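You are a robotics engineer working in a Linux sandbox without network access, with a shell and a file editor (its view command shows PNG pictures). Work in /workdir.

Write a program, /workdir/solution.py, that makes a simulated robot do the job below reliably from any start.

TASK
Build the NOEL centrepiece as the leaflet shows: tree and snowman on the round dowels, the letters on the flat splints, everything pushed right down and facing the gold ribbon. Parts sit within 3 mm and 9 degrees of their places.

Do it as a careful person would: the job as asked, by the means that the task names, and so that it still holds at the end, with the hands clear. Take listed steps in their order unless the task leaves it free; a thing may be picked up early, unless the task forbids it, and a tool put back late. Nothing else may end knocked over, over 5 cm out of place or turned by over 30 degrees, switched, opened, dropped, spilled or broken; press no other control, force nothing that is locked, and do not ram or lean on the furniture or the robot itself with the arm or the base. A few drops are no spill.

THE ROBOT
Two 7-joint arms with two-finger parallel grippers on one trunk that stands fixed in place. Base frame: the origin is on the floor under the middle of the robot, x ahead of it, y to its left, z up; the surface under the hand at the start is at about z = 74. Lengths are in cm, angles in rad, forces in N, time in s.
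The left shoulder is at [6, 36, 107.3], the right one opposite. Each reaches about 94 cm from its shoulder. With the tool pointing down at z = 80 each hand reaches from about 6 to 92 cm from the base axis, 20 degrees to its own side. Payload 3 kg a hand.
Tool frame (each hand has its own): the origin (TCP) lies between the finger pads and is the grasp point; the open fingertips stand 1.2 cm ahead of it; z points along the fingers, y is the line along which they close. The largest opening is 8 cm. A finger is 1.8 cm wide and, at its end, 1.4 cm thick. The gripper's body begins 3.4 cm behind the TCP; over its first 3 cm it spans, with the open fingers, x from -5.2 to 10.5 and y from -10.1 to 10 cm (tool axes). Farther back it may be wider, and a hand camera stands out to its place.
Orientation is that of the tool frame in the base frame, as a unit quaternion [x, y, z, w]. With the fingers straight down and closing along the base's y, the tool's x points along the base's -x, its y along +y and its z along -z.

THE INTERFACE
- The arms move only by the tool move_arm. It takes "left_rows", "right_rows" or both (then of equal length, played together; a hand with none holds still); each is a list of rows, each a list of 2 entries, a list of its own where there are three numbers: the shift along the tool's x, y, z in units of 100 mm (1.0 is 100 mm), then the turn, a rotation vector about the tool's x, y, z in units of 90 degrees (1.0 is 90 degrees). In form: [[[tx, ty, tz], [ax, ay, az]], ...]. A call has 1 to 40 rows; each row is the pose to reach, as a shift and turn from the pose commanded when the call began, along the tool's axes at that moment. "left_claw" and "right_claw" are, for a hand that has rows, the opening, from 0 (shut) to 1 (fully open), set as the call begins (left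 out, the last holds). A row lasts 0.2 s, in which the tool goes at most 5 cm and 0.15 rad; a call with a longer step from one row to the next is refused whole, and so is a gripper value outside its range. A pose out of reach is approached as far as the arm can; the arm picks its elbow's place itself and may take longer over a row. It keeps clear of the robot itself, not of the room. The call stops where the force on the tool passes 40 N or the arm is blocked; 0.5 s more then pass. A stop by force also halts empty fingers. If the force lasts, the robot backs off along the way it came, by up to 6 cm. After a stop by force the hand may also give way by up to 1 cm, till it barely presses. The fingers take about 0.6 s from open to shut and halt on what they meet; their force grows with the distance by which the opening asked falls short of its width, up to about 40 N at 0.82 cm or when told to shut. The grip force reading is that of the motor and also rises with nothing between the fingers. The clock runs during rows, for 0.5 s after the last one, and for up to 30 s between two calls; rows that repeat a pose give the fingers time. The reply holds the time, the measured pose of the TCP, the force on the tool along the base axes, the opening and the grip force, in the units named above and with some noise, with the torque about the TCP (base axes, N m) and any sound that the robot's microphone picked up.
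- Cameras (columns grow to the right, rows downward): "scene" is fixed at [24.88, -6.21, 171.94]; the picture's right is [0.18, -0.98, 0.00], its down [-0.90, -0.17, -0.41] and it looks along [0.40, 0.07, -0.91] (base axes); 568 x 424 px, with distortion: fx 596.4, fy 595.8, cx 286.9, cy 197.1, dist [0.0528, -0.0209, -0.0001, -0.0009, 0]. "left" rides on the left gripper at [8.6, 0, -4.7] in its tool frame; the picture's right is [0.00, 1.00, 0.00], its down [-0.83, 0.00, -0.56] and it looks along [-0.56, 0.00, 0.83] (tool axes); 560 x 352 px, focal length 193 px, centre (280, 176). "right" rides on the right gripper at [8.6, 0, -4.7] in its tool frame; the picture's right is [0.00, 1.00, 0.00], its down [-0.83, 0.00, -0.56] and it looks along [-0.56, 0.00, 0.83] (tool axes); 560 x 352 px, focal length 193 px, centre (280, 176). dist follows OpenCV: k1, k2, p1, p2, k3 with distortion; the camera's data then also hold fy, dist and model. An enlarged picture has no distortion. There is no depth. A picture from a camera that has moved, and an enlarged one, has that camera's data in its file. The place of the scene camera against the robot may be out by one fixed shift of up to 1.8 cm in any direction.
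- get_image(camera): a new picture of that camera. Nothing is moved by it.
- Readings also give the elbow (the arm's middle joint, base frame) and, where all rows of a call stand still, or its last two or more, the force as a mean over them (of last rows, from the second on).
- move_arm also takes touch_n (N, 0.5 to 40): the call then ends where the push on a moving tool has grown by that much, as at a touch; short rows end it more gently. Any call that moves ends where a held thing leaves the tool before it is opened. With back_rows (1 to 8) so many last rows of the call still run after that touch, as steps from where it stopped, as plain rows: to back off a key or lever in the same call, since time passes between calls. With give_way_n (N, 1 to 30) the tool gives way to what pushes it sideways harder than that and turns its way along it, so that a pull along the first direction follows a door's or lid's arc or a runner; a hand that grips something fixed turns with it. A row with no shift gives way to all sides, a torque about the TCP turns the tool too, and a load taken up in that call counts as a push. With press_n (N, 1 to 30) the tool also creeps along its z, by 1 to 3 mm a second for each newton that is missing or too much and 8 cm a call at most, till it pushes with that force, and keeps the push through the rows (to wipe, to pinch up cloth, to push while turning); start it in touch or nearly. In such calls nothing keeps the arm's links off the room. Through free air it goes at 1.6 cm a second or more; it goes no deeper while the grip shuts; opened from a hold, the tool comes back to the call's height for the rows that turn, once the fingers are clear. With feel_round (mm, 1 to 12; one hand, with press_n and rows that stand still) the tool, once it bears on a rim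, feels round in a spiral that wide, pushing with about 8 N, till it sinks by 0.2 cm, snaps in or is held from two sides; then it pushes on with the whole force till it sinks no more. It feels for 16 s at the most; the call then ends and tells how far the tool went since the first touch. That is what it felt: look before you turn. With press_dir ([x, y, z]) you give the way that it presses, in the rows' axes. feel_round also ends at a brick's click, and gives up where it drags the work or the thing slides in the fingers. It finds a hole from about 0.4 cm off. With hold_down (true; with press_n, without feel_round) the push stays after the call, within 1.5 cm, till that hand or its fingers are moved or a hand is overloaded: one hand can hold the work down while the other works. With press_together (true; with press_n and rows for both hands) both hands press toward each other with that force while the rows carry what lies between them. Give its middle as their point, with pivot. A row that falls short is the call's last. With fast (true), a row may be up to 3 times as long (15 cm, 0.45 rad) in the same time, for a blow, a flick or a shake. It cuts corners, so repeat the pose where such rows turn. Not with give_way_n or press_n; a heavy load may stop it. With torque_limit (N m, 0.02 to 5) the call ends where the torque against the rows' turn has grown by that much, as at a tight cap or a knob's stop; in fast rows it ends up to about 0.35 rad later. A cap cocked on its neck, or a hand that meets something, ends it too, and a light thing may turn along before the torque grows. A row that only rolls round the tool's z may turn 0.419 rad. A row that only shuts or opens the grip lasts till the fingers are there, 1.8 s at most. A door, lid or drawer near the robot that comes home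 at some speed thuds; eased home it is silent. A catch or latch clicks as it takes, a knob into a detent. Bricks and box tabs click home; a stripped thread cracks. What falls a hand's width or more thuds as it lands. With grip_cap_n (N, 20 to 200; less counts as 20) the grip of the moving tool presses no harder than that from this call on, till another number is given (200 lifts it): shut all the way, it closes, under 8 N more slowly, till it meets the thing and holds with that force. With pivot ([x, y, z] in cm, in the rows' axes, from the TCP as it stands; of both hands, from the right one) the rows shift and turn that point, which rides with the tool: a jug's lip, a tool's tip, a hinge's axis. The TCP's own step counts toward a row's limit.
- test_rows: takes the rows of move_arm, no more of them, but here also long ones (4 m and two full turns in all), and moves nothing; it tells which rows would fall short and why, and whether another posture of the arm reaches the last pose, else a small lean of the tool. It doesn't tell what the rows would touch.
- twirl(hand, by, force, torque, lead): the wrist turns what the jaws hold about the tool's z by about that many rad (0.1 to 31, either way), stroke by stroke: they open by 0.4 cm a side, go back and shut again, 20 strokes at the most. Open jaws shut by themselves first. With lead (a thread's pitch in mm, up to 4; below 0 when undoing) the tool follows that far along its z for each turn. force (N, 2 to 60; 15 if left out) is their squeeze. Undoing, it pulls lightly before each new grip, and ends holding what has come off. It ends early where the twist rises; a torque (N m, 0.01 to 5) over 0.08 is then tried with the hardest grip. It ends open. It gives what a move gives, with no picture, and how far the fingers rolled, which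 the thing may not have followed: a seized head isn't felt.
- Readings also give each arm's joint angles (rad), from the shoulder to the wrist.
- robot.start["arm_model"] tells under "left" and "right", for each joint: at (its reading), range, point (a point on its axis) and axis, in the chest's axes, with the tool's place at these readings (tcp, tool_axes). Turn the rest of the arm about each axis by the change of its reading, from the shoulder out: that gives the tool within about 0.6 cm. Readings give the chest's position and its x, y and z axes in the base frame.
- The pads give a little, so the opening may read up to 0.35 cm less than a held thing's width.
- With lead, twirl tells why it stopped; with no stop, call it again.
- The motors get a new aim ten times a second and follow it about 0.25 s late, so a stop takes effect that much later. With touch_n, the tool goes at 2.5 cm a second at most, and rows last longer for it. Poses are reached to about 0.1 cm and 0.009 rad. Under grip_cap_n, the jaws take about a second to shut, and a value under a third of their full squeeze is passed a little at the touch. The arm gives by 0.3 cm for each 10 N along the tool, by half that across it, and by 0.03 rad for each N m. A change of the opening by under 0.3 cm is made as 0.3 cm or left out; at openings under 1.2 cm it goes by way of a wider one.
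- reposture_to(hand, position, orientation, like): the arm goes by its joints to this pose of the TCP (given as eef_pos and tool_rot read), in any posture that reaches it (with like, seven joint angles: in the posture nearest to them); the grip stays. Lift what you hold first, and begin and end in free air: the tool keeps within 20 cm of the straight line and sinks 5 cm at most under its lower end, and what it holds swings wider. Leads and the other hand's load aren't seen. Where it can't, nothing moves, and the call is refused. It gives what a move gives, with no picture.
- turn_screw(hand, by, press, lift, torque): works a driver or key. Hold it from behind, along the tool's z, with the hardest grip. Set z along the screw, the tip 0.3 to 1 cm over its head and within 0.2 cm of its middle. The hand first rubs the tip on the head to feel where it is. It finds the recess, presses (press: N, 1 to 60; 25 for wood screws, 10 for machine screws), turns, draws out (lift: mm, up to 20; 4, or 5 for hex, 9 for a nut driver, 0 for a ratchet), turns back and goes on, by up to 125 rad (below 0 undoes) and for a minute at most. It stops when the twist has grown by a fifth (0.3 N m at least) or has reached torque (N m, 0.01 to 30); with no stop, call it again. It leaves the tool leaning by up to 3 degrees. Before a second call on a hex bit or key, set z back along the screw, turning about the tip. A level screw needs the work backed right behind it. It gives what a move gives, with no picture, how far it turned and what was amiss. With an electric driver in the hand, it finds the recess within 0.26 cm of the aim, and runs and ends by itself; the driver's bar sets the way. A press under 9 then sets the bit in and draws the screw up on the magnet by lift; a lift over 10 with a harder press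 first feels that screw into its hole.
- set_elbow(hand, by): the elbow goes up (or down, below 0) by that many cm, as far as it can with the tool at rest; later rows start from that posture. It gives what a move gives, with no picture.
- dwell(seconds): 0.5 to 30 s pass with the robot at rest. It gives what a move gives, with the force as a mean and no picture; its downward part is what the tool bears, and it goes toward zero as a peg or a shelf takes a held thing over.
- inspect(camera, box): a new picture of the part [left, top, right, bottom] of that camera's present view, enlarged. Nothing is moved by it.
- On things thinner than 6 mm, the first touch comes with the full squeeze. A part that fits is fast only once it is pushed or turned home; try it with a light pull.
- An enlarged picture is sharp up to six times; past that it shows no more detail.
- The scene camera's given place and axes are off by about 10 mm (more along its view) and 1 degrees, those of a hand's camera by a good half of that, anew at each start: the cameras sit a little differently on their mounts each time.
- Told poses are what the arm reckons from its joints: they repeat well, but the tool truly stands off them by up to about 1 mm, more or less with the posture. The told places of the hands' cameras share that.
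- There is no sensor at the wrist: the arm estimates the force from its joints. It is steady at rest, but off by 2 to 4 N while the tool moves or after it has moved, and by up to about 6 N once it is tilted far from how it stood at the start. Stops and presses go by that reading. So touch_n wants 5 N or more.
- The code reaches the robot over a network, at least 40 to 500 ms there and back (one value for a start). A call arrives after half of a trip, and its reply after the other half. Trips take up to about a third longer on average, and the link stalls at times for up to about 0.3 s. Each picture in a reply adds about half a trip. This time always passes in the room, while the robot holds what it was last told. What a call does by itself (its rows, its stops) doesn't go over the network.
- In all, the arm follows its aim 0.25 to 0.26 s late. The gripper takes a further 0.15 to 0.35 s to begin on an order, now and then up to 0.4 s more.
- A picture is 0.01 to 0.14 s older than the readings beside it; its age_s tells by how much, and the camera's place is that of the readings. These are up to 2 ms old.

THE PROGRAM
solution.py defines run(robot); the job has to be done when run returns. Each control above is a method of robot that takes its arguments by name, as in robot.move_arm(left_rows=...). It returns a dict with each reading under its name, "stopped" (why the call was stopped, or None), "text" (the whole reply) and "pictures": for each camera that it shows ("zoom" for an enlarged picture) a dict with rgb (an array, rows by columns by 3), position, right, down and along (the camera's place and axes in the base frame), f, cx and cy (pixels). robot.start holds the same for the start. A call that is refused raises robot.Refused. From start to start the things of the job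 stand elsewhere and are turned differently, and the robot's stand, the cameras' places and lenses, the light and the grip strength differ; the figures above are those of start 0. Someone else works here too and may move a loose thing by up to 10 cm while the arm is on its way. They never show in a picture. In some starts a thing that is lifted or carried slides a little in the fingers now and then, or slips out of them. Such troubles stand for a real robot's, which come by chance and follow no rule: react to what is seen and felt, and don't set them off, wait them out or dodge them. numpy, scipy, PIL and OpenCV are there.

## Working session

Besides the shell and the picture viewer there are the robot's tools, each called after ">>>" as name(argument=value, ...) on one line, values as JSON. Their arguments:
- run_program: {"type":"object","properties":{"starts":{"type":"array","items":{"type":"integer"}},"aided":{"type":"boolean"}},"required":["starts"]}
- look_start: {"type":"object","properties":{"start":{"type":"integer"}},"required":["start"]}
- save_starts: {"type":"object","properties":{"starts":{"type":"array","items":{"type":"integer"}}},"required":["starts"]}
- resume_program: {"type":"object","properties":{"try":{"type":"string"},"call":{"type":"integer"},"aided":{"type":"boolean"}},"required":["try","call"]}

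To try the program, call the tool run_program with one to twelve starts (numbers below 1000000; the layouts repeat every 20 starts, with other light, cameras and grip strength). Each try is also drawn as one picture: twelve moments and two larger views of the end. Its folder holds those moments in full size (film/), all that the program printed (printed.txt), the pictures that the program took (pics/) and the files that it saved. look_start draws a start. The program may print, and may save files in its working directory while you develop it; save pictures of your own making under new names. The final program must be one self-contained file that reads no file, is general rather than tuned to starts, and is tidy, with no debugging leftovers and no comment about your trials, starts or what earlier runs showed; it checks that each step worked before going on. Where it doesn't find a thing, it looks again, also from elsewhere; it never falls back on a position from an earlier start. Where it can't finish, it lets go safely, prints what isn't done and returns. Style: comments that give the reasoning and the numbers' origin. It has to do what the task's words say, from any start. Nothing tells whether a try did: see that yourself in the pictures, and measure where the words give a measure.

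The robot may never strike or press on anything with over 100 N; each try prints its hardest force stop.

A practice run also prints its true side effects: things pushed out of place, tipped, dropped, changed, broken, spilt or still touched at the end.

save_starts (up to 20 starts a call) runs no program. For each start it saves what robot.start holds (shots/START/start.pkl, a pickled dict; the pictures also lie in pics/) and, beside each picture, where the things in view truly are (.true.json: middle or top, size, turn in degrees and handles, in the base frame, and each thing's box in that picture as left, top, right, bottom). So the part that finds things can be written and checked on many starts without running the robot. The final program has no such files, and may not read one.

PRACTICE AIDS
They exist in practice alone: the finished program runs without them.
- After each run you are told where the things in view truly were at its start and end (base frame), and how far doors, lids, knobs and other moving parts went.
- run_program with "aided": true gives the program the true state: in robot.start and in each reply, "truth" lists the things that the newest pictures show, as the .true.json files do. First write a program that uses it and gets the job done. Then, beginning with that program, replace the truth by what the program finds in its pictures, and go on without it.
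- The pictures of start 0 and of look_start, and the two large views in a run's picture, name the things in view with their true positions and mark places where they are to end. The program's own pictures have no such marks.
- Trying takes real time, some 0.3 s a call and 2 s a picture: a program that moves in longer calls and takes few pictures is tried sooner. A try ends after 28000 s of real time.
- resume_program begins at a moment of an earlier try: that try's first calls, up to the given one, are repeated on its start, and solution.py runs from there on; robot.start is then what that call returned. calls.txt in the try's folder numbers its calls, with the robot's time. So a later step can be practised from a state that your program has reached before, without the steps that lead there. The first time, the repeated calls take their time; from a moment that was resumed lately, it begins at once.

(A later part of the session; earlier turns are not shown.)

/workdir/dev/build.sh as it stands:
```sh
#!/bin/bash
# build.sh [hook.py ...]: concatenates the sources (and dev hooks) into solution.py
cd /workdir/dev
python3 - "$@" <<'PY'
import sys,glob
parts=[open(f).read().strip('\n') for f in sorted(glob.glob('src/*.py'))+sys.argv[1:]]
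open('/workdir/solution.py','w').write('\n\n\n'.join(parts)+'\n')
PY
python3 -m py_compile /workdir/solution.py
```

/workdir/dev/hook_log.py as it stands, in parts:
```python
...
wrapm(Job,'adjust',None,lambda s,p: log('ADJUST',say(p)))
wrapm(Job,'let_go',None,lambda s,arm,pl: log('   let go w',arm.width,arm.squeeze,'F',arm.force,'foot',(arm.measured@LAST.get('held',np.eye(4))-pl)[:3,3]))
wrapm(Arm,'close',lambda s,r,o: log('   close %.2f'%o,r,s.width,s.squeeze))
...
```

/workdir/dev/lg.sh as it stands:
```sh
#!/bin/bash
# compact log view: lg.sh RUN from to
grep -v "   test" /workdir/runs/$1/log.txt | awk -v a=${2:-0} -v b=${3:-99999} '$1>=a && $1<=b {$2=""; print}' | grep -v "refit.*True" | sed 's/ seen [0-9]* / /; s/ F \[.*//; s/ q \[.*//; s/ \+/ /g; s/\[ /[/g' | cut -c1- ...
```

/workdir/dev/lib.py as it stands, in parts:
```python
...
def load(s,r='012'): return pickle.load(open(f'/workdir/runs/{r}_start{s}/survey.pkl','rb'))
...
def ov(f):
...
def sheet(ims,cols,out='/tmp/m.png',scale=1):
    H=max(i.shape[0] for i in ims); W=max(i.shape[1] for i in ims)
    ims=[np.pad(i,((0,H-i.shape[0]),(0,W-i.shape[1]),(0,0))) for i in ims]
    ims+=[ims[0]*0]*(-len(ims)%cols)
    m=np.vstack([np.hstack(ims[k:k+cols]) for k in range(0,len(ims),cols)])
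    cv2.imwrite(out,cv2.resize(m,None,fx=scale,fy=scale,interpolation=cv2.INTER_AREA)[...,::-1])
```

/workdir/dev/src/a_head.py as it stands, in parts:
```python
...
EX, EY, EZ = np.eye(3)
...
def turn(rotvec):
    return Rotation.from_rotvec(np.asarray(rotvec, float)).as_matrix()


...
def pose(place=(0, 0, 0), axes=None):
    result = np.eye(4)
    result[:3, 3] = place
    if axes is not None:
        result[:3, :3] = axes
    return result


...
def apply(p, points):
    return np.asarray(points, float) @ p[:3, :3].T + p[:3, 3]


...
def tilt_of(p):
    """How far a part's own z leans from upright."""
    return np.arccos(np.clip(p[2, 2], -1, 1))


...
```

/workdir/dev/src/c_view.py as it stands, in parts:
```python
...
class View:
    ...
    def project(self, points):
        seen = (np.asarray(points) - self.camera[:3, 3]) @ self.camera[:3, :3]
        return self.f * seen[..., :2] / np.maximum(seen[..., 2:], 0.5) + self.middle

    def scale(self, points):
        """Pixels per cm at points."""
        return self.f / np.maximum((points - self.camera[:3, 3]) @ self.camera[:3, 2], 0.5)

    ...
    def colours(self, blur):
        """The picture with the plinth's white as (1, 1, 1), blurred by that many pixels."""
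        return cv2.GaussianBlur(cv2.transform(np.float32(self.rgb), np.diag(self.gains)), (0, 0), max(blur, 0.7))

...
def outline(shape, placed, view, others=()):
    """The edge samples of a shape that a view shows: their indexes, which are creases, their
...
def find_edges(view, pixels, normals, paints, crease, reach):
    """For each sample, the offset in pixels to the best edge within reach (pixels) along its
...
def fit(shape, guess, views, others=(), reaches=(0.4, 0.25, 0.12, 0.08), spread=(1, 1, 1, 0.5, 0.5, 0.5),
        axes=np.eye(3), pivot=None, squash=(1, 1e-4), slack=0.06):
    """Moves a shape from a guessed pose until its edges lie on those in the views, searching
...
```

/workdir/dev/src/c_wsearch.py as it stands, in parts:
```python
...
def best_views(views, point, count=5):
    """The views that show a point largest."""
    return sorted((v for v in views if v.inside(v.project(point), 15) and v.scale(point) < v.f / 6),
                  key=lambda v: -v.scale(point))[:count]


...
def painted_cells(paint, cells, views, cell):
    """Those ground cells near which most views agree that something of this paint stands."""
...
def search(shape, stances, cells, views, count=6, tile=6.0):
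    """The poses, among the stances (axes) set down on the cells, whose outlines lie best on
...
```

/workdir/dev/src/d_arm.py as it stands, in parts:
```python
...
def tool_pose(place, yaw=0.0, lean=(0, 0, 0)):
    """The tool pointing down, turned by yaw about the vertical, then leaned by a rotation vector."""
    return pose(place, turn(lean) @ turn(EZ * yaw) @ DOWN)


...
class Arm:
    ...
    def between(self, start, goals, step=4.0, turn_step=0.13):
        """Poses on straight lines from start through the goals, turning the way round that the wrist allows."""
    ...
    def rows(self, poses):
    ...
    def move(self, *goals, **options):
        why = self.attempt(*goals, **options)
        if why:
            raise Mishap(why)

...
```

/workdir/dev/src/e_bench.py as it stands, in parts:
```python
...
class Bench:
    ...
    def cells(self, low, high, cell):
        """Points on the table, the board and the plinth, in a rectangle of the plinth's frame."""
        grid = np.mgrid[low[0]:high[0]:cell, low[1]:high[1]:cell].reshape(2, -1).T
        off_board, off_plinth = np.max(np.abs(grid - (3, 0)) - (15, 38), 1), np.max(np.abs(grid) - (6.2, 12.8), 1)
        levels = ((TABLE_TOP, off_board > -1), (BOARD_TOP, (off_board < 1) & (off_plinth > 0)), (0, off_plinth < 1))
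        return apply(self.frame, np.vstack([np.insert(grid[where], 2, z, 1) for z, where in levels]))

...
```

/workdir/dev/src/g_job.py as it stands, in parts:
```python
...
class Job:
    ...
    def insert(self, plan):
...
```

View /tmp/m.png

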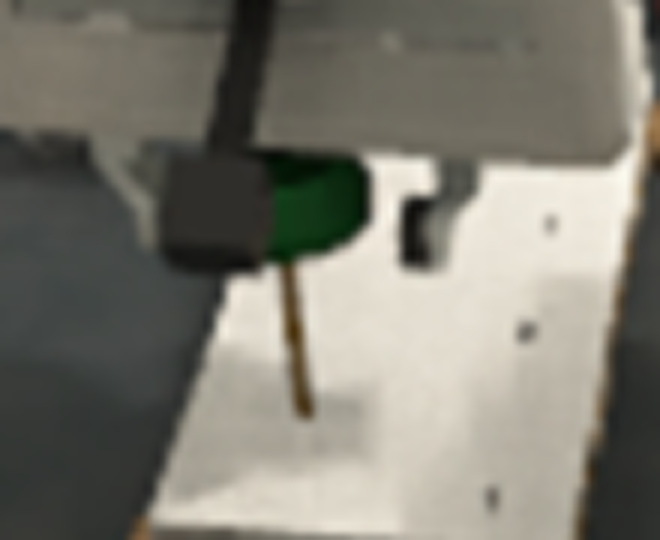

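```bash
cd /workdir/runs; for r in 03[2-7]_*; do [ -f $r/log.txt ] && awk -v r=$r '/== BUILD/{p=$6" "$7" "$8} p~/tier|hat/ && (/sink/||/let go/||/STOP/||/close /){printf "%s", (last==r p?"":"\n" r " " p ":"); last=r p; $1="";$2=""; gsub(/ +/," "); s=$0; gsub(/F \[.*/,"",s); gsub(/foot \[ *[-0-9.]+ +[-0-9.]+/,"",s); gsub(/row [0-9]+ \([a-z]+ hand\): the held thing/,"",s); gsub(/\[\] .*/,"",s); printf "%s |", s}' $r/log.txt; done | cut -c1-200 | sed 's/the //; s/_start/s/; s/True/T/g; s/False/F/g; s/sink 0.55/s/g; s/close/c/g; s/let go w/lg/g'
```

```text
035s22 largest tier: c 4.75 F 4.81 3.0 | c 4.75 T 4.78 3.2 | s T  0.11] | STOP  left the tool  | lg 4.7 0.1  |
035s22 large tier: c 3.75 T 3.78 3.5 | s T  0.15] | lg 4.37 29.8  |
035s22 small tier: c 2.75 F 2.86 5.1 | c 2.75 F 2.89 4.7 | c 2.75 F 2.89 4.6 | STOP  left the tool  | c 2.75 F 2.83 5.5 | c 2.75 F 2.86 5.4 | s
035s22 smallest tier: c 0.00 T 1.54 16.6 | s T  0.19] | lg 2.43 22.6  |
035s22 hat : c 0.00 T 1.35 18.6 | s T  0.14] | lg 2.16 23.2  |
035s25 largest tier: c 4.75 T 4.76 3.7 | s T  0.15] | STOP  left the tool  | lg 4.65 0.0  |
035s25 large tier: STOP  left the tool  | c 3.75 T 3.58 3.6 | s T  0.13] | STOP row 16 (left hand): the force on the tool changed by as much as was asked  | lg 4.4 21.
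035s25 small tier: STOP  left the tool  | c 2.75 F 2.88 4.4 | STOP  left the tool  | c 2.75 F 2.91 4.4 | STOP  left the tool  | c 2.75 F 2.86 3.1 | STOP  left the tool
035s25 smallest tier: c 0.00 T 1.6 19.0 | s T  0.22] | lg 2.44 22.6  |
035s25 hat : c 0.00 T 1.32 23.0 | s F  0.37] | s T  0.31] | lg 1.32 23.5  | c 1.75 F 1.82 2.1 | c 1.75 T 1.79 1.8 | lg 1.82 2.7  | clo
037s21 largest tier: STOP  left the tool  | c 4.75 T 4.6 4.4 | s T  -0.02] | lg 5.66 26.2  |
037s21 large tier: STOP  left the tool  | c 3.75 T 3.61 5.5 | lg 3.61 5.2  | STOP  left the tool  | c 3.75 F 3.82 2.0 | STOP  left the tool  | c 3.88 T 3.91 1.2 | 
037s21 small tier: STOP  left the tool  | c 2.75 T 2.67 5.6 | s T  0.2 ] | lg 3.38 26.3  |
037s21 smallest tier: c 0.00 T 1.68 14.8 | s T  -0.06] | lg 2.6 24.3  |
037s21 hat : c 0.00 T 1.29 26.3 | s T  0.16] | s00000000000007 T  -0.01] | lg 2.19 22.3  |
037s23 largest tier: c 4.75 T 4.79 3.1 | s T  0.07] | STOP  left the tool  | lg 4.72 0.0  |
037s23 large tier: c 3.75 F 3.8 3.4 | STOP  left the tool  | c 3.88 T 3.86 3.4 | s T  0.12] | lg 4.62 39.3  |
037s23 small tier: c 2.75 F 2.81 4.1 | STOP  left the tool  | c 2.88 T 2.84 3.8 | s T  0.14] | lg 3.4 28.3  |
037s23 smallest tier: c 0.00 T 0.99 21.0 | lg 0.99 21.7  |
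037s25 largest tier: STOP  left the tool  | c 4.75 T 4.76 3.0 | s T  0.1 ] | lg 5.66 22.7  |
037s25 large tier: STOP  left the tool  | c 3.75 F 3.86 3.3 | c 3.88 T 3.92 3.7 | s T  0.1 ] | lg 4.68 21.7  |
037s25 small tier: STOP  left the tool  | c 2.75 F 2.88 5.3 | STOP  left the tool  | c 2.88 F 2.97 1.6 | c 3.00 T 3.05 1.8 | STOP  left the tool ['heard: thud'] [37.86,
037s25 smallest tier: c 0.00 T 1.62 16.8 | s T  0.2 ] | lg 2.58 22.8  |
037s25 hat : c 0.00 T 1.43 15.6 | s T  0.31] | s00000000000007 T  0.15] | lg 2.24 23.1  |
037s26 largest tier: STOP  left the tool  | c 4.75 F 4.81 3.0 | STOP  left the tool  | c 4.88 T 4.77 2.5 | s T  0.12] | lg 5.51 35.5  |
037s26 large tier: c 3.75 T 3.77 2.5 | s T  0.11] | lg 4.37 35.8  |
037s26 small tier: c 2.75 T 2.77 4.9 | s T  0.16] | lg 3.55 37.3  |
037s26 smallest tier: c 0.00 T 1.63 16.4 | s T  0.22] | lg 2.44 22.2  |
037s26 hat : c 0.00 T 1.41 17.0 | STOP row 9 (right hand): the force on the tool changed by as much as was asked  | s F  0.34] | s T  0.15] | s0000000000
037s28 largest tier: c 4.75 F 4.83 3.0 | c 4.88 T 4.92 1.6 | s T  0.13] | STOP  left the tool  | lg 4.88 1.7  |
037s28 large tier: c 3.75 T 3.77 3.3 | STOP  left the tool  | lg 3.75 2.6  | c 3.75 F 3.83 2.8 | c 3.88 T 3.9 1.7 | s T  0.16] | lg 3.9 1.7  |
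037s28 small tier: c 2.75 F 2.85 5.4 | c 2.88 F 2.98 3.1 | c 3.00 T 3.05 3.3 | STOP  left the tool  | s T  0.06] | lg 3.4 15.7  |
037s28 smallest tier: c 0.00 T 1.65 17.2 | s T  0.2 ] | lg 2.6 18.5  |
037s28 hat : c 0.00 T 1.4 16.2 | s T  0.1 ] | s00000000000007 T  0.05] | lg 2.23 18.7  |
037s29 largest tier: c 4.75 T 4.79 3.3 | s T  0.14] | STOP  left the tool  | lg 4.72 0.2  | STOP  left the tool  | c 4.75 T 4.7 3.8 | lg 4.7 3.6  |
037s32 largest tier: STOP  left the tool  | c 4.75 F 4.81 2.7 | STOP  left the tool  | c 4.88 T 4.89 2.3 | STOP  left the tool  | c 4.88 T 4.89 1.3 | s T  0.0
037s32 large tier: STOP  left the tool  | c 3.75 T 3.65 2.6 | STOP  left the tool  | c 3.75 T 3.78 2.8 | s T  0.11] | lg 4.3 38.3  |
037s32 small tier: c 2.75 F 2.83 5.2 | c 2.88 F 2.94 3.8 | STOP  left the tool  | c 3.00 F 3.09 3.0 | STOP  left the tool  | c 3.13 T 3.07 2.8 | s T 
037s32 smallest tier: c 0.00 T 1.53 17.8 | s T  0.23] | lg 2.44 21.7  |
037s32 hat : c 0.00 T 1.36 18.3 | s T  0.14] | s00000000000007 T  0.04] | lg 2.14 21.2  |
037s33 largest tier: STOP  left the tool  | c 4.75 F 4.81 2.4 | STOP  left the tool  | c 4.88 T 4.92 2.2 | s T  0.16] | lg 5.4 23.0  |
037s33 large tier: STOP  left the tool  | c 3.75 T 3.77 2.9 | STOP  left the tool  | s T  0.19] | STOP row 11 (left hand): the force on the tool changed by as much as was as
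037s33 small tier: c 2.75 F 2.89 4.2 | c 2.88 F 2.96 3.3 | STOP  left the tool  | c 3.00 T 2.96 3.4 | s T  0.17] | lg 3.4 19.1  |
037s33 smallest tier: c 0.00 T 1.55 17.4 | s T  0.19] | lg 2.44 20.9  |
037s33 hat : c 0.00 T 1.37 17.8 | s T  0.18] | s00000000000007 T  -0.03] | lg 2.22 20.8  |
```

```bash
cd /workdir/runs; for r in 03[0-7]_*; do [ -f $r/log.txt ] && awk -v r=$r '/== BUILD/{p=$6" "$7" "$8} p~/^the [NOEL] $/ && (/PICK/||/sink/||/let go/||/close /||/MISHAP insert/){printf "%s", (last==r p?"":"\n" r " " p ":"); last=r p; $1="";$2=""; gsub(/ +/," "); s=$0; gsub(/F \[.*/,"",s); gsub(/q \[.*/,"",s); gsub(/from .* lean/,"",s); gsub(/open [0-9.]+/,"",s); gsub(/PICK the [NOEL]/,"",s); printf "%s |", s}' $r/log.txt; done | sed 's/the //; s/_start/s/; s/True/T/g; s/False/F/g; s/sink 0.55/s/g; s/close/c/g; s/let go w/lg/g; s/foot //g; s/\[ /[/g; s/ \+/ /g; s/sink 0.8/S/g' | cut -c1-260; cd ../dev; ./lg.sh 037_start32 | awk '/BUILD 7/,/BUILD 8/' | cut -c1-150
```

```text
030s4 N : right cost 1.59 w 2.0 at [0. 0. 5.3] [-24. 0.] rise 0.00 | c 1.67 F 1.73 1.6 | c 1.67 F 1.76 2.7 | c 1.67 F 1.73 3.0 | c 1.67 F 1.69 3.4 | c 1.67 F 1.73 1.5 | lg 1.69 4.3 |
030s4 L : right cost 0.96 w 2.0 at [0. 1.4 5.3] [0. -0.] rise 0.00 | c 1.67 T 1.69 1.7 | lg 1.73 1.5 | right cost 1.28 w 1.6 at [0. 1.4 5.2] [-0. -12.] rise 0.00 | c 1.25 F 1.3 1.8 | c 1.25 F 1.3 1.4 | c 1.25 F 1.33 3.1 | c 1.25 F 1.3 1.8 | c 1.25 F 1.3 0.4 | 
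037s28 N : right cost 2.74 w 2.0 at [0. 0. 5.3] [-24. 0.] rise 0.00 | c 1.75 F 1.98 8.4 | c 1.78 F 2.0 6.2 | c 1.78 F 2.0 5.9 | c 1.78 F 2.0 6.2 | c 1.78 F 2.0 5.4 | s T [0.05 0.03 0.06] | S T [0.02 0.03 0.11] | lg 2.0 6.7 |
037s28 L : right cost 1.57 w 1.6 at [0. 1.4 5.2] [-0. -12.] rise 0.00 | c 1.38 F 1.45 3.0 | c 1.38 T 1.43 2.3 | s F [0.08 0.08 0.47] | s F [0.01 -0.03 0.48] | MISHAP insert it has slid too far in the fingers | lg 1.43 2.0 | right cost 1.53 w 1.6 at [0. 1.4 5.2
037s28 O : right cost 1.01 w 2.0 at [0. -0.8 5.3] [12. -0.] rise 0.00 | c 1.75 F 1.9 6.9 | c 1.78 F 2.0 8.8 | c 1.78 F 1.95 7.2 | c 1.78 F 2.0 7.5 | c 1.78 F 1.93 6.7 | s T [0.03 -0.06 0. ] | S T [0.01 -0. 0.08] | lg 2.0 8.3 |
037s28 E : right cost 1.18 w 2.0 at [0. 0. 5.3] [-12. 0.] rise 0.00 | c 1.75 T 1.77 3.5 | s T [0.01 -0.18 0.03] | S T [-0.02 -0.06 0.04] | lg 1.73 1.7 |
037s32 N : right cost 1.67 w 5.1 at [0. -1.8 5. ] [-0. -12.] rise 0.00 | c 4.00 T 3.86 2.7 | s T [0.04 0.16 0.26] | S F [0.04 0.23 0.73] | MISHAP insert the N's splint is not in its place | lg 4.77 0.5 |
037s33 N : right cost 1.63 w 5.1 at [0. -1.8 5. ] [-0. -12.] rise 0.00 | c 4.00 F 4.07 1.6 | c 4.16 F 4.22 2.3 | c 4.33 T 4.37 1.3 | s T [-0.02 0.08 0.3 ] | S F [-0.03 0.09 1.04] | s T [0.05 0.11 0.32] | S F [0.03 0.08 1.06] | s T [0.15 0. 0.23] | S T [0.22 0.
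037s33 L : right cost 1.50 w 1.6 at [0. 1.4 5.2] [-0. -12.] rise 0.00 | c 1.38 F 1.44 2.3 | c 1.38 F 1.44 2.3 | c 1.38 T 1.41 3.1 | s T [-0.03 0.04 0.21] | S T [0.07 -0.06 0.11] | lg 1.48 4.8 |
037s33 O : right cost 0.97 w 2.0 at [0. 0. 5.3] [12. -0.] rise 0.00 | c 1.75 T 1.78 1.9 | s T [0.06 -0.04 0.04] | S T [0.01 -0.04 0.1 ] | lg 1.78 1.4 |
037s33 E : right cost 0.51 w 2.0 at [0. 0. 5.3] [0. -0.] rise 0.00 | c 1.75 T 1.59 2.8 | lg 1.59 2.8 | right cost 0.96 w 2.0 at [0. 0. 5.3] [-12. 0.] rise 0.00 | c 1.75 T 1.63 2.9 | s T [-0.02 0.19 -0.17] | S T [-0.03 -0.03 0.05] | lg 1.66 4.4 |
458 == BUILD 7 the body
461 PICK the body right cost 1.30 w 5.0 open 6.4 at [0. 0. 2.2] from [62.3 -8.5 77.1] yaw 1 to [53.4 -2.2 77.7] yaw -0 lean [0. -0.] rise 3.20
469 STOP row 3 (right hand): the held thing left the tool [] [62.37, -8.47, 77.33] [-0.3, -0.8, -0.5]
474 close 4.00 True 3.97 3.1
475 hand w 3.97 N 3.1 rel [-0.02 0.02 -0.04] [0.3 -11.4 0.3] [79] sc 0.39 n 76 z 77.40
478 hand w 3.99 N 4.6 rel [-0.05 0.04 0.14] [2.1 -8. 14. ] [80] sc 0.61 n 76 z 80.41
484 sight [0.19 0.1 0.02] [81] sc 0.97 d [0.14 0.03 0.05] r [0. 0.2 0. ] n1
486 hand w 3.93 N 1.9 rel [-0.1 0.06 0.44] [2.4 -10.5 27.9] [82] sc 0.61 n 76 z 93.12
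488 hand w 3.93 N 1.3 rel [-0.05 0.05 0.41] [2.3 -9.8 27.4] [83] sc 0.69 n 76 z 90.74
491 hand w 3.99 N 3.5 rel [-0.03 0.05 -0.02] [2.2 -11.8 27.8] [84] sc 0.62 n 78 z 88.95
491 sink 0.55 False foot [0.08 0.02 0.49]
498 sight [0.15 0.12 0.01] [85] sc 0.98 d [-0.03 0.01 -0.01] r [-0.2 -0.1 0. ] n1
500 hand w 3.97 N 2.3 rel [-0.08 0.08 0.31] [4.5 -10.1 42.8] [86] sc 0.74 n 76 z 92.98
502 hand w 3.93 N 1.5 rel [-0.08 0.09 0.31] [5.3 -11.1 57.3] [87] sc 0.78 n 76 z 90.52
505 hand w 3.99 N 3.7 rel [-0.03 0.08 -0.1 ] [6.2 -9.6 56.9] [88] sc 0.86 n 3 z 88.85
505 sink 0.55 False foot [0.06 -0.18 0.49]
512 sight [0.13 0.13 0.02] [89] sc 0.98 d [-0.02 0.01 0.01] r [0. -0. -0.1] n1
514 hand w 3.95 N 3.3 rel [-0.06 0.09 -0.18] [6.4 -9.1 56.5] [90] sc 0.80 n 1 z 92.89
516 hand w 3.93 N 1.2 rel [-0.06 0.09 -0.18] [6.5 -9. 56.6] [91] sc 0.80 n 1 z 90.05
519 hand w 3.93 N 1.3 rel [-0.01 0.1 -0.27] [7.3 -7.7 57.2] [92] sc 0.75 n 3 z 88.33
519 sink 0.55 True foot [-0.01 -0.04 0.14]
523 let go w 4.75 0.4
533 examine the body (array([0.12, 0.05, 0.05]), 'yaw 2.3 tilt 0.7') [93] sc 0.81 seen 41
533 == BUILD 8 the head
```

```bash
cd /workdir/dev; ./lg.sh 037_start28 | awk '/BUILD 15/,/BUILD 16/' | cut -c1-150 | grep -v "STOP row . .*left the tool"; ./lg.sh 037_start33 | awk '/BUILD 14/,/BUILD 15/' | cut -c1-150| grep -v "STOP row . .*left the tool"
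```

```text
889 == BUILD 15 the L
890 PICK the L right cost 1.57 w 1.6 open 3.0 at [0. 1.4 5.2] from [54.6 -13.5 77.9] yaw 51 to [47.2 -4.1 77.6] yaw 180 lean [-0. -12.] rise 0.00
903 close 1.38 False 1.45 3.0
904 hand w 1.45 N 3.0 rel [-0.11 0.05 -0.01] [0.3 -0.5 -0.1] [168] sc 0.96 n 1 z 80.32
916 close 1.38 True 1.43 2.3
917 hand w 1.43 N 2.3 rel [0.01 0.05 0.04] [0.1 -0.1 0. ] [170] sc 0.94 n 1 z 80.33
920 hand w 1.4 N 2.0 rel [0.01 0.03 0.06] [0.3 -0.3 0.1] [171] sc 0.92 n 1 z 83.34
926 sight [0.02 -0.04 0. ] [172] sc 0.90 d [-0.13 -0.13 0.02] r [-0.2 -0.2 -0. ] n1
928 hand w 1.45 N 3.1 rel [-0.01 0.05 0.18] [0.1 -0.2 -0. ] [173] sc 0.95 n 1 z 88.28
930 hand w 1.43 N 2.3 rel [-0.01 0.05 0.2 ] [0.1 -0.3 -0.2] [174] sc 0.95 n 1 z 85.61
933 hand w 1.4 N 1.6 rel [0.11 0.03 -0.21] [-1.2 0. -0. ] [175] sc 0.93 n 3 z 83.90
933 sink 0.55 False foot [0.08 0.08 0.47]
941 sight [0.01 -0. -0.06] [176] sc 0.92 d [-0.01 0.04 -0.06] r [-0.1 0.1 -0.2] n1
943 hand w 1.43 N 1.9 rel [0.04 0.05 -0.19] [0.1 0.2 -0.1] [177] sc 0.97 n 1 z 88.00
945 hand w 1.4 N 2.3 rel [0.07 0.03 -0.2 ] [0.1 0. -0.2] [178] sc 0.97 n 1 z 85.15
948 hand w 1.4 N 1.8 rel [0.11 0.02 -0.59] [-0.3 0. 0.1] [179] sc 0.91 n 3 z 83.50
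948 sink 0.55 False foot [0.01 -0.03 0.48]
955 sight [0.02 0. -0.02] [180] sc 0.91 d [0.01 0. 0.03] r [-0. -0.2 -0.3] n1
957 hand w 1.43 N 3.0 rel [0.13 0.05 -0.61] [0.1 0. -0. ] [181] sc 0.98 n 1 z 87.60
959 hand w 1.43 N 3.1 rel [0.11 0.05 -0.6 ] [0.1 0.2 -0.1] [182] sc 0.92 n 1 z 84.80
960 MISHAP insert it has slid too far in the fingers
962 PUT AWAY
963 hand w 1.43 N 2.2 rel [0.12 0.05 -0.59] [0.1 0. -0.2] [183] sc 0.97 n 1 z 85.10
966 hand w 1.4 N 2.3 rel [0.11 0.03 -0.56] [0.1 0.1 -0. ] [184] sc 0.97 n 1 z 88.33
968 let go w 1.43 2.0
973 PICK the L right cost 1.53 w 1.6 open 3.0 at [0. 1.4 5.2] from [54.9 -16. 77.9] yaw 135 to [47.2 -4.1 77.6] yaw 180 lean [-0. -12.] rise 0.00
986 close 1.38 True 1.35 2.9
987 hand w 1.35 N 2.9 rel [-0.04 -0.02 0.02] [0.5 -0.4 -0. ] [187] sc 0.96 n 1 z 80.29
990 hand w 1.35 N 2.5 rel [-0.03 -0.02 0.04] [0.5 -0.3 0.1] [188] sc 0.96 n 1 z 83.28
996 sight [0.03 0.01 -0. ] [189] sc 0.92 d [0.02 0.01 0.02] r [0. -0.2 -0.2] n1
998 hand w 1.35 N 2.8 rel [-0.03 -0.02 0.13] [0.5 -0.8 -0.1] [190] sc 0.97 n 1 z 88.30
1000 hand w 1.38 N 3.4 rel [-0.03 0.01 0.16] [0.1 -0.6 -0.2] [191] sc 0.94 n 1 z 85.50
1003 hand w 1.32 N 2.2 rel [0.06 -0.04 -0.14] [-1.3 -0.5 -0.2] [192] sc 0.94 n 3 z 83.89
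1003 sink 0.55 False foot [0.07 -0.02 0.41]
1010 sight [0. 0.02 -0.04] [193] sc 0.92 d [-0.03 0.01 -0.03] r [-0. 0. -0.] n1
1012 hand w 1.32 N 1.6 rel [-0.02 -0.05 -0.22] [0.1 -0.6 -0.1] [194] sc 0.97 n 1 z 88.21
1014 hand w 1.32 N 1.5 rel [-0.01 -0.05 -0.22] [0.1 -0.5 -0. ] [195] sc 0.95 n 1 z 85.22
1017 hand w 1.32 N 1.8 rel [0.1 -0.05 -0.53] [-0.6 -1. 0. ] [196] sc 0.94 n 3 z 83.54
1017 sink 0.55 False foot [0.06 -0.08 0.46]
1024 sight [0.03 0.01 -0.04] [197] sc 0.88 d [0.02 -0. -0.01] r [-0. -0. -0.4] n1
1026 hand w 1.32 N 1.9 rel [0.11 -0.04 -0.54] [0.1 -1.2 -0.1] [198] sc 0.98 n 1 z 87.67
1028 hand w 1.32 N 1.8 rel [0.11 -0.04 -0.54] [0.1 -1.2 -0.1] [199] sc 0.97 n 1 z 84.86
1029 MISHAP insert it has slid too far in the fingers
1031 PUT AWAY
1032 hand w 1.32 N 1.7 rel [0.11 -0.04 -0.54] [0.1 -1.2 -0.1] [200] sc 0.98 n 1 z 85.13
1035 hand w 1.32 N 1.7 rel [0.08 -0.04 -0.52] [0.1 -1.1 -0.2] [201] sc 0.95 n 1 z 88.34
1037 let go w 1.35 2.6
1042 PICK the L right cost 1.53 w 1.6 open 3.0 at [0. 1.4 5.2] from [54.9 -16. 77.9] yaw 135 to [47.2 -4.1 77.6] yaw 180 lean [-0. -12.] rise 0.00
1054 close 1.38 True 1.43 2.6
1055 hand w 1.43 N 2.6 rel [-0.04 0.05 0.04] [0.2 0.2 -0. ] [204] sc 0.97 n 1 z 80.33
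1058 hand w 1.45 N 2.6 rel [-0.05 0.05 0.06] [0.1 -0.1 0. ] [205] sc 0.97 n 1 z 83.28
1064 sight [0.03 0.02 -0.01] [206] sc 0.92 d [0.01 0.01 0.03] r [0.1 -0.1 -0. ] n1
1066 hand w 1.4 N 1.6 rel [-0.05 0.02 0.13] [-0. 0.1 -0.2] [207] sc 0.94 n 1 z 88.29
1068 hand w 1.43 N 2.0 rel [-0.05 0.05 0.13] [-0. 0.1 -0.1] [208] sc 0.96 n 1 z 85.53
1071 hand w 1.4 N 2.0 rel [-0.05 0.04 0.01] [-1.4 0.3 -0.1] [209] sc 0.90 n 3 z 83.88
1071 sink 0.55 True foot [0.01 -0.1 0.23]
1074 hand w 1.43 N 1.8 rel [0.11 0.04 -0.69] [-0.7 0.7 0.1] [210] sc 0.93 n 3 z 83.18
1074 sink 0.8 False foot [0.03 -0.06 0.87]
1082 sight [0.04 -0.03 0. ] [211] sc 0.91 d [0.01 -0.05 0.02] r [0.1 -0.1 -0.3] n1
1084 hand w 1.43 N 2.5 rel [0.1 0.05 -0.67] [0.1 0.3 -0.1] [212] sc 0.98 n 1 z 87.56
1086 hand w 1.43 N 2.0 rel [0.11 0.05 -0.67] [0.1 0.4 -0. ] [213] sc 0.92 n 1 z 84.77
1087 MISHAP insert it has slid too far in the fingers
1089 PUT AWAY
1090 hand w 1.43 N 2.6 rel [0.1 0.05 -0.67] [0.1 0.3 -0.1] [214] sc 0.97 n 1 z 85.03
1093 hand w 1.43 N 2.1 rel [0.08 0.05 -0.61] [0.1 0.4 -0.1] [215] sc 0.96 n 1 z 88.36
1095 let go w 1.43 2.8
1100 PICK the L right cost 1.53 w 1.6 open 3.0 at [0. 1.4 5.2] from [54.9 -16.1 77.9] yaw 135 to [47.2 -4.1 77.6] yaw 180 lean [-0. -12.] rise 0.00
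1113 close 1.38 False 1.45 3.5
1114 hand w 1.45 N 3.5 rel [-0.07 0.05 0.08] [0.1 -0.2 0.2] [218] sc 0.95 n 1 z 80.37
1125 close 1.38 False 1.48 2.9
1126 hand w 1.48 N 2.9 rel [-0.04 0.05 0.1 ] [0.1 0.7 -0. ] [220] sc 0.97 n 1 z 80.39
1136 close 1.38 True 1.43 1.8
1137 hand w 1.43 N 1.8 rel [0.03 0.05 0.1 ] [0.3 -0.4 -0.1] [222] sc 0.95 n 1 z 80.39
1140 hand w 1.48 N 3.2 rel [0.03 0.05 0.11] [-0.3 -1. 0. ] [223] sc 0.96 n 1 z 83.39
1146 sight [0.08 -0.03 -0.01] [224] sc 0.92 d [0.04 -0. -0.01] r [0.1 0. 0.1] n1
1148 hand w 1.45 N 3.1 rel [0.03 0.05 0.13] [0.1 -1.3 -0.1] [225] sc 0.94 n 1 z 88.32
1150 hand w 1.5 N 4.2 rel [0.02 0.05 0.17] [0.1 -1.3 -0.2] [226] sc 0.94 n 1 z 85.56
1153 hand w 1.48 N 3.2 rel [0.02 0.06 0.19] [-0.5 -1.4 -0.2] [227] sc 0.91 n 3 z 83.93
1153 sink 0.55 True foot [-0.03 -0.06 0.1 ]
1156 hand w 1.48 N 3.2 rel [0.01 0.05 0.02] [-0.2 -1.1 -0.1] [228] sc 0.87 n 48 z 83.18
1156 sink 0.8 True foot [-0.09 -0.02 0.15]
1156 let go w 1.48 3.2
1166 examine the L (array([0.18, -0.03, -0.06]), 'yaw -0.1 tilt 0.3') [229] sc 0.95 seen 48
1166 == BUILD 16 the O
729 == BUILD 14 the N
732 PICK the N right cost 1.63 w 5.1 open 6.5 at [0. -1.8 5. ] from [48.4 -40.1 77.7] yaw 48 to [47.3 5.7 77.6] yaw -0 lean [-0. -12.] rise 0.00
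744 close 4.00 False 4.07 1.6
745 hand w 4.07 N 1.6 rel [0.13 -0.27 -0.08] [0.2 -0.5 -0.3] [139] sc 0.97 n 1 z 80.15
756 close 4.16 False 4.22 2.3
757 hand w 4.22 N 2.3 rel [0.04 -0.22 -0.02] [0.3 -0.2 -0. ] [141] sc 0.95 n 1 z 80.18
767 close 4.33 True 4.37 1.3
768 hand w 4.37 N 1.3 rel [0.03 -0.17 0.01] [0.3 -0.2 0. ] [143] sc 0.96 n 1 z 80.21
772 hand w 4.33 N 1.9 rel [0.01 -0.18 0.02] [0.3 -0.1 -0.1] [144] sc 0.98 n 1 z 83.14
778 sight [0.1 -0. 0.09] [145] sc 0.93 d [0.1 -0.07 0.04] r [0.1 0.1 0.7] n1
780 hand w 4.37 N 1.9 rel [0.02 -0.17 0.02] [0.2 -0.1 -0. ] [146] sc 0.94 n 1 z 88.05
782 hand w 4.37 N 1.3 rel [0.02 -0.16 0.01] [0.2 -0.3 -0.2] [147] sc 0.96 n 1 z 85.30
785 hand w 4.33 N 1.1 rel [0.01 -0.19 -0.2 ] [-1.7 -0. -0.6] [148] sc 0.92 n 3 z 83.62
785 sink 0.55 True foot [-0.02 0.08 0.3 ]
788 hand w 4.33 N 1.9 rel [-0.12 -0.24 -0.98] [-2.6 -0.3 -0.5] [149] sc 0.91 n 3 z 82.80
788 sink 0.8 False foot [-0.03 0.09 1.04]
795 sight [0.09 0. 0.09] [150] sc 0.94 d [-0.01 0.01 -0.01] r [0.1 0.1 0.7] n1
797 hand w 4.37 N 1.6 rel [-0.13 -0.22 -0.97] [-2.6 -0.3 -0.3] [151] sc 0.92 n 1 z 87.01
799 hand w 4.37 N 1.6 rel [-0.13 -0.22 -0.97] [-2.6 -0.3 -0.5] [152] sc 0.91 n 1 z 84.33
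802 hand w 4.37 N 1.2 rel [-0.24 -0.31 -1.21] [-4.8 0.1 -0.5] [153] sc 0.89 n 3 z 82.56
802 sink 0.55 True foot [0.05 0.11 0.32]
805 hand w 4.37 N 1.9 rel [-0.4 -0.32 -2.01] [-3.8 0. -0.6] [154] sc 0.95 n 3 z 81.79
805 sink 0.8 False foot [0.03 0.08 1.06]
812 sight [0.07 0.01 0.09] [155] sc 0.95 d [-0.03 0.01 0.01] r [0. 0.1 -0. ] n1
814 hand w 4.37 N 1.5 rel [-0.39 -0.32 -2.01] [-3.8 0.1 -0.4] [156] sc 0.94 n 1 z 86.35
816 hand w 4.37 N 1.8 rel [-0.4 -0.31 -2.01] [-3.7 -0.1 -0.4] [157] sc 0.95 n 1 z 83.22
819 hand w 4.33 N 1.6 rel [-0.53 -0.34 -2.15] [-3.7 -0.2 -0.2] [158] sc 0.91 n 3 z 81.55
819 sink 0.55 True foot [0.15 0. 0.23]
822 hand w 4.37 N 2.4 rel [-0.67 -0.29 -2.18] [-2.5 -0. -0.6] [159] sc 0.97 n 3 z 81.20
822 sink 0.8 True foot [0.22 0.02 0.65]
822 let go w 4.37 2.4
832 examine the N (array([0.19, 0.08, 0. ]), 'yaw 0.2 tilt 0.3') [160] sc 0.96 seen 90
832 == BUILD 15 the L
```

```bash
cd /workdir; ls shots 2>/dev/null | head -3; python3 -c "
import pickle,glob,numpy as np
f=sorted(glob.glob('shots/*/start.pkl'))[0]; s=pickle.load(open(f,'rb'))
m=s['arm_model']
for k in m:
    print(k, m[k] if not isinstance(m[k],dict) else '')
    if isinstance(m[k],dict):
        for kk,v in m[k].items():
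            if isinstance(v,list) and isinstance(v[0],dict):
                for j in v: print('  ',j)
            else: print('  ',kk,v)
"; grep -h "   test" runs/037_start2[15]/log.txt | cut -c12-200 | sed 's/[0-9.]\+/N/g' | sort | uniq -c | sort -rn | head
```

```text
0
1
10
left 
   at [0.10088, 0.14312, 0.0918, 1.98165, -0.01763, 1.01892, 0.19914]
   range [[-2.86234, 2.86234], [-1.72788, 1.72788], [-2.86234, 2.86234], [0.10472, 3.03687], [-2.86234, 2.86234], [-0.57596, 3.12414], [-3.64774, 2.07694]]
   point [[6.0, 36.0, 0.0], [6.0, 36.0, 0.0], [10.48, 35.55, 31.28], [18.5, 33.97, 30.11], [54.79, 26.75, 16.95], [54.79, 26.75, 16.95], [63.4, 25.02, 6.23]]
   axis [[0.0, 0.0, -1.0], [0.1008, 0.9949, 0.0], [-0.1419, 0.0144, -0.9898], [0.1906, 0.9816, -0.0131], [-0.8339, 0.1689, 0.5255], [0.1997, 0.9799, 0.002], [0.0009, -0.0022, 1.0]]
   slides [False, False, False, False, False, False, False]
   tcp [63.39, 25.04, -3.77]
   tool_axes [[-1.0, 0.002, 0.0009], [0.002, 1.0, 0.0022], [-0.0009, 0.0022, -1.0]]
right 
   at [0.09111, -0.02426, 0.04869, 2.07729, 0.00192, 1.08856, 0.1384]
   range [[-2.86234, 2.86234], [-1.72788, 1.72788], [-2.86234, 2.86234], [0.10472, 3.03687], [-2.86234, 2.86234], [-0.57596, 3.12414], [-3.64774, 2.07694]]
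   point [[6.0, -36.0, 0.0], [6.0, -36.0, 0.0], [5.24, -36.07, 31.59], [13.41, -34.92, 31.79], [50.88, -29.66, 21.28], [50.88, -29.66, 21.28], [59.6, -28.44, 10.58]]
   axis [[0.0, 0.0, 1.0], [-0.091, 0.9959, 0.0], [-0.0241, -0.0022, 0.9997], [-0.1393, 0.9902, -0.0012], [0.8773, 0.1229, -0.4639], [-0.1384, 0.9904, 0.0005], [-0.0003, 0.0005, -1.0]]
   slides [False, False, False, False, False, False, False]
   tcp [59.59, -28.43, 0.58]
   tool_axes [[-1.0, -0.0004, 0.0003], [-0.0004, 1.0, 0.0005], [-0.0003, 0.0005, -1.0]]
      6    test right row N: the arm would meet the other arm; short by N cm and N rad; another posture of the arm reaches the
```

```bash
cd /workdir/dev; cp -r src src_ctx6; cat > hook_meet.py <<'EOF'
import re
np.set_printoptions(precision=2,suppress=True,linewidth=200)
def run(robot):
    job=Job(robot); L,R=job.arms
    f=open('log.txt','w')
    def test(arm,*goals):
        t=robot.test_rows(**arm.rows(arm.between(arm.aim,goals,20,0.7)))['text']
        m=re.search(r'\((.*?)short by ([0-9.]+) cm and ([0-9.]+)',t)
        return 'ok' if 'fall short' not in t else (('MEET' if 'meet' in t else 'lim')+(' %s/%s'%m.group(2,3) if m else t[:200]))
    home=lambda a: tool_pose((36,48*a.side,116))
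    for a in (L,R): a.move(home(a),opening=2.0)
    M=np.array([50,0,102.])
    for az in (0,0.6):
      for lean in (45,70,90):
        out=[]
        for yaw in range(-90,270,30):
            out.append(test(R,tool_pose(M,np.radians(yaw),turn(EZ*-az)@EX*np.radians(lean)))[:3])
        print('R az',az,'lean',lean,out,file=f,flush=True)
    for ang in (90,120,150,180):
        h=np.radians(ang/2)
        for yl in (0,-90,-180):
            A=tool_pose(M,np.radians(yl),-EX*h)
            if test(L,A)!='ok': print('ang',ang,'yl',yl,'A not ok',file=f,flush=True); continue
            L.move(A); out=[]
            for yr in (0,90,180):
                B=tool_pose(M,np.radians(yr),EX*h)
                out.append((yr,test(R,B@pose(EZ*-12),B)))
            print('ang',ang,'yl',yl,out,L.joints,file=f,flush=True)
        L.move(home(L))
EOF
./build.sh hook_meet.py
```

```text
(no output)
```

>>> run_program(starts=[4])

```text
start 4: the program ran to its end; ended at 99 s after 138 calls; force stops 0; side effects: none; picture: runs/038_start4/film.png
truly, at the start (base frame, cm): round bamboo dowel middle [59.1, 18.9, 80.4], turned -90.0 degrees; round bamboo dowel middle [59.1, 15.0, 80.4], turned -90.0 degrees; flat bamboo splint middle [39.3, 21.8, 76.5], turned -90.0 degrees; flat bamboo splint middle [39.3, 19.2, 76.5], turned -90.0 degrees; largest green tree tier middle [50.8, 9.0, 75.9], turned -90.0 degrees; large green tree tier middle [34.9, 27.8, 75.9], turned 79.0 degrees; small green tree tier middle [33.3, -0.6, 75.7], turned -169.0 degrees; smallest green tree tier middle [42.8, 8.8, 75.9], turned -90.0 degrees; gold tree star middle [62.3, 13.7, 77.1], turned 97.0 degrees; snowman body middle [68.3, -35.5, 76.2], turned -165.0 degrees; snowman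 head middle [54.7, -34.7, 76.6], turned -124.0 degrees; black snowman hat middle [60.2, -46.2, 75.9], turned 101.0 degrees; red letter n middle [49.2, -43.6, 78.0], turned 164.0 degrees; red letter o middle [43.5, -29.1, 78.0], turned -63.0 degrees; red letter e middle [35.9, -46.1, 78.0], turned 28.0 degrees; red letter l middle [50.8, -27.9, 78.0], turned 93.0 degrees
truly, at the end (base frame, cm): round bamboo dowel middle [59.1, 18.9, 80.4], turned -90.0 degrees; round bamboo dowel middle [59.1, 15.0, 80.4], turned -90.0 degrees; flat bamboo splint middle [39.3, 21.8, 76.5], turned -90.0 degrees; flat bamboo splint middle [39.3, 19.2, 76.5], turned -90.0 degrees; largest green tree tier middle [50.8, 9.0, 75.9], turned -90.0 degrees; large green tree tier middle [34.9, 27.8, 75.9], turned 79.0 degrees; small green tree tier middle [33.3, -0.6, 75.7], turned -169.0 degrees; smallest green tree tier middle [42.8, 8.8, 75.9], turned -90.0 degrees; gold tree star middle [62.3, 13.7, 77.1], turned 97.0 degrees; snowman body middle [68.3, -35.5, 76.2], turned -165.0 degrees; snowman head middle [54.7, -34.7, 76.6], turned -124.0 degrees; black snowman hat middle [60.2, -46.2, 75.9], turned 101.0 degrees; red letter n middle [49.2, -43.6, 78.0], turned 164.0 degrees; red letter o middle [43.5, -29.1, 78.0], turned -63.0 degrees; red letter e middle [35.9, -46.1, 78.0], turned 28.0 degrees; red letter l middle [50.8, -27.9, 78.0], turned 93.0 degrees
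```

```bash
cd /workdir/runs; cat 038_start4/log.txt
```

```text
R az 0 lean 45 ['ok', 'ok', 'ok', 'ok', 'ok', 'ok', 'ok', 'ok', 'ok', 'ok', 'ok', 'ok']
R az 0 lean 70 ['ok', 'ok', 'ok', 'ok', 'ok', 'ok', 'ok', 'ok', 'ok', 'ok', 'ok', 'ok']
R az 0 lean 90 ['ok', 'ok', 'ok', 'ok', 'ok', 'ok', 'ok', 'ok', 'ok', 'ok', 'ok', 'lim']
R az 0.6 lean 45 ['ok', 'ok', 'ok', 'ok', 'ok', 'ok', 'ok', 'ok', 'ok', 'ok', 'ok', 'ok']
R az 0.6 lean 70 ['ok', 'ok', 'ok', 'ok', 'ok', 'ok', 'ok', 'ok', 'ok', 'ok', 'ok', 'ok']
R az 0.6 lean 90 ['ok', 'ok', 'ok', 'ok', 'ok', 'ok', 'ok', 'ok', 'lim', 'lim', 'lim', 'lim']
ang 90 yl 0 [(0, 'ok'), (90, 'ok'), (180, 'ok')] [ 1.05  0.02 -0.47  2.3   1.18  0.7  -0.32]
ang 90 yl -90 [(0, 'ok'), (90, 'ok'), (180, 'ok')] [ 1.    0.02 -0.42  2.3   1.17  0.71 -1.89]
ang 90 yl -180 [(0, 'ok'), (90, 'ok'), (180, 'ok')] [ 0.95  0.02 -0.38  2.3   1.18  0.71 -3.46]
ang 120 yl 0 [(0, 'ok'), (90, 'ok'), (180, 'ok')] [ 0.41  0.04  0.1   2.33  1.5   0.86 -0.63]
ang 120 yl -90 [(0, 'ok'), (90, 'ok'), (180, 'ok')] [ 0.4   0.04  0.12  2.33  1.51  0.85 -2.2 ]
ang 120 yl -180 [(0, 'ok'), (90, 'ok'), (180, 'ok')] [-0.96  0.91  1.57  2.45  0.26  0.17 -3.04]
ang 150 yl 0 [(0, 'ok'), (90, 'ok'), (180, 'ok')] [-0.98  1.33  1.49  2.49 -0.13  0.09  0.2 ]
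ang 150 yl -90 [(0, 'ok'), (90, 'ok'), (180, 'ok')] [-0.99  1.51  1.42  2.43 -0.82  0.18 -0.85]
ang 150 yl -180 [(0, 'ok'), (90, 'ok'), (180, 'ok')] [-0.99  1.55  1.42  2.41 -0.92  0.2  -2.35]
ang 180 yl 0 [(0, 'ok'), (90, 'ok'), (180, 'ok')] [-1.01  1.66  1.45  2.48 -0.12  0.1  -0.03]
ang 180 yl -90 [(0, 'ok'), (90, 'ok'), (180, 'ok')] [-1.01  1.71  1.42  2.47 -0.4   0.1  -1.38]
ang 180 yl -180 [(0, 'ok'), (90, 'ok'), (180, 'ok')] [-1.01  1.72  1.41  2.47 -0.44  0.1  -2.93]
```

```bash
cd /workdir/dev; ls ../runs/037_start23/ov/*find*; ls ../runs/037_start32/ov/ | grep -E "find|body" | grep pkl | head -8; cat > /tmp/t1.py <<'EOF'
import sys; sys.path.insert(0,'/workdir/dev')
from lib import *
f=sorted(glob.glob('/workdir/runs/037_start23/ov/*find*'))[0]
d=ov(f); b=d['bench']; print(d['missing'])
t=d['T']['the smallest tier']; print(t.pose); t.pose=None
ground=b.cells((-18,-50),(32,50),b.CELL); cells=painted_cells('green',ground,d['views'],b.CELL)
ims=[]
for g in search(t.shape,t.stances,cells,d['views']):
    ch=best_views(d['views'],apply(g,t.shape.middle))
    p,s,seen=b.fit(t,g,ch,spread=(.5,.5,.5,.2,.2,.2))
    print(apply(g,t.shape.middle),np.degrees(tilt_of(g)).round(),'->',apply(p,t.shape.middle),np.degrees(tilt_of(p)).round(),round(s,2),round(seen))
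g=pose((63.7,25.2,74.9))
ch=best_views(d['views'],apply(g,t.shape.middle))
p,s,seen=b.fit(t,g,ch,spread=(.5,.5,.5,.2,.2,.2)); print(apply(p,t.shape.middle),np.degrees(tilt_of(p)).round(),round(s,2),round(seen))
for v in ch:
    c=v.project(p[:3,3]).astype(int); im=v.rgb[max(c[1]-50,0):c[1]+50,max(c[0]-50,0):c[0]+50]
    ims.append(cv2.resize(im,None,fx=2.8,fy=2.8,interpolation=cv2.INTER_CUBIC))
sheet(ims,4)
EOF
python3 /tmp/t1.py
```

```text
../runs/037_start23/ov/052_find.pkl
077_refit_body.pkl
078_refit_body.pkl
079_hand_body.pkl
080_hand_body.pkl
082_hand_body.pkl
083_hand_body.pkl
084_hand_body.pkl
086_hand_body.pkl
['the smallest tier']
[[-0.031  0.916 -0.401 63.802]
 [-0.999 -0.011  0.053 25.104]
 [ 0.044  0.402  0.915 74.646]
 [ 0.     0.     0.     1.   ]]
[63.596 25.224 75.78 ] 0.0 -> [63.631 25.129 75.636] 1.0 0.33 53
[63.296 25.224 76.226] 24.0 -> [63.415 25.172 75.537] 24.0 0.42 54
[63.296 25.224 76.226] 24.0 -> [63.603 25.132 75.656] 3.0 0.32 53
[63.296 25.224 76.226] 24.0 -> [63.45  25.231 75.524] 24.0 0.39 54
[63.296 25.224 76.226] 24.0 -> [63.607 25.134 75.656] 2.0 0.32 54
[63.596 25.224 76.226] 24.0 -> [63.689 25.15  75.492] 11.0 0.27 55
[63.631 25.129 75.638] 1.0 0.33 53
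```

View /tmp/m.png

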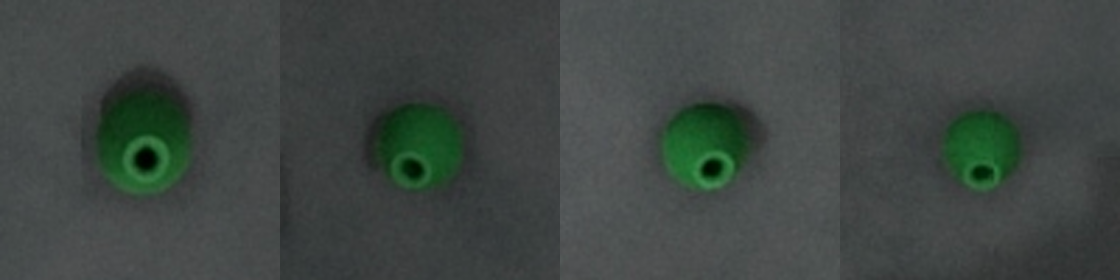

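```bash
cd /workdir/dev; cat > /tmp/t1.py <<'EOF'
import sys; sys.path.insert(0,'/workdir/dev')
from lib import *
f=sorted(glob.glob('/workdir/runs/037_start23/ov/*find*'))[0]
d=ov(f); b=d['bench']
t=d['T']['the smallest tier']; t.pose=None
g=pose((63.7,25.2,74.9)); ims=[]
ch=best_views(d['views'],apply(g,t.shape.middle))
p,s,seen=b.fit(t,g,ch,spread=(.5,.5,.5,.2,.2,.2)); print(apply(p,t.shape.middle),np.degrees(tilt_of(p)).round(),round(s,2),round(seen))
for v in ch:
    index,crease,points,pixels,normals=outline(t.shape,p,v)
    off,sure=find_edges(v,pixels,normals,t.shape.paints[index],crease,0.25*np.median(v.scale(points)))
    c=v.project(apply(p,t.shape.middle)).astype(int)-30; im=cv2.resize(v.rgb[c[1]:c[1]+60,c[0]:c[0]+60],None,fx=5,fy=5,interpolation=cv2.INTER_CUBIC)
    for q,n,o,su,cr in zip(pixels,normals,off,sure,crease):
        cv2.circle(im,tuple(((q-c+.5)*5).astype(int)),1,(255,255,0) if cr else (255,255,255),-1)
        if su>.3: cv2.circle(im,tuple(((q+n*o-c+.5)*5).astype(int)),1,(255,0,255),-1)
    ims.append(im); print('scale',v.scale(p[:3,3]).round(1),'sure',sure[~crease].mean().round(2),sure[crease].mean().round(2),'off',np.median(off[~crease&(sure>.3)]), v.colours(1)[c[1]+30,c[0]+22],v.colours(1)[c[1]+3,c[0]+3])
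sheet(ims,4)
EOF
python3 /tmp/t1.py
```

```text
[63.631 25.129 75.638] 1.0 0.33 53
scale 12.7 sure 0.5 1.0 off -0.05100554320961237 [0.1   0.359 0.154] [0.339 0.376 0.387]
scale 11.4 sure 0.37 0.81 off 0.07607008516788483 [0.106 0.338 0.156] [0.272 0.302 0.318]
scale 11.4 sure 0.48 0.84 off 0.1401970200240612 [0.141 0.534 0.251] [0.375 0.414 0.426]
scale 10.4 sure 0.54 0.95 off 0.003700695466250181 [0.13  0.438 0.197] [0.328 0.359 0.376]
```

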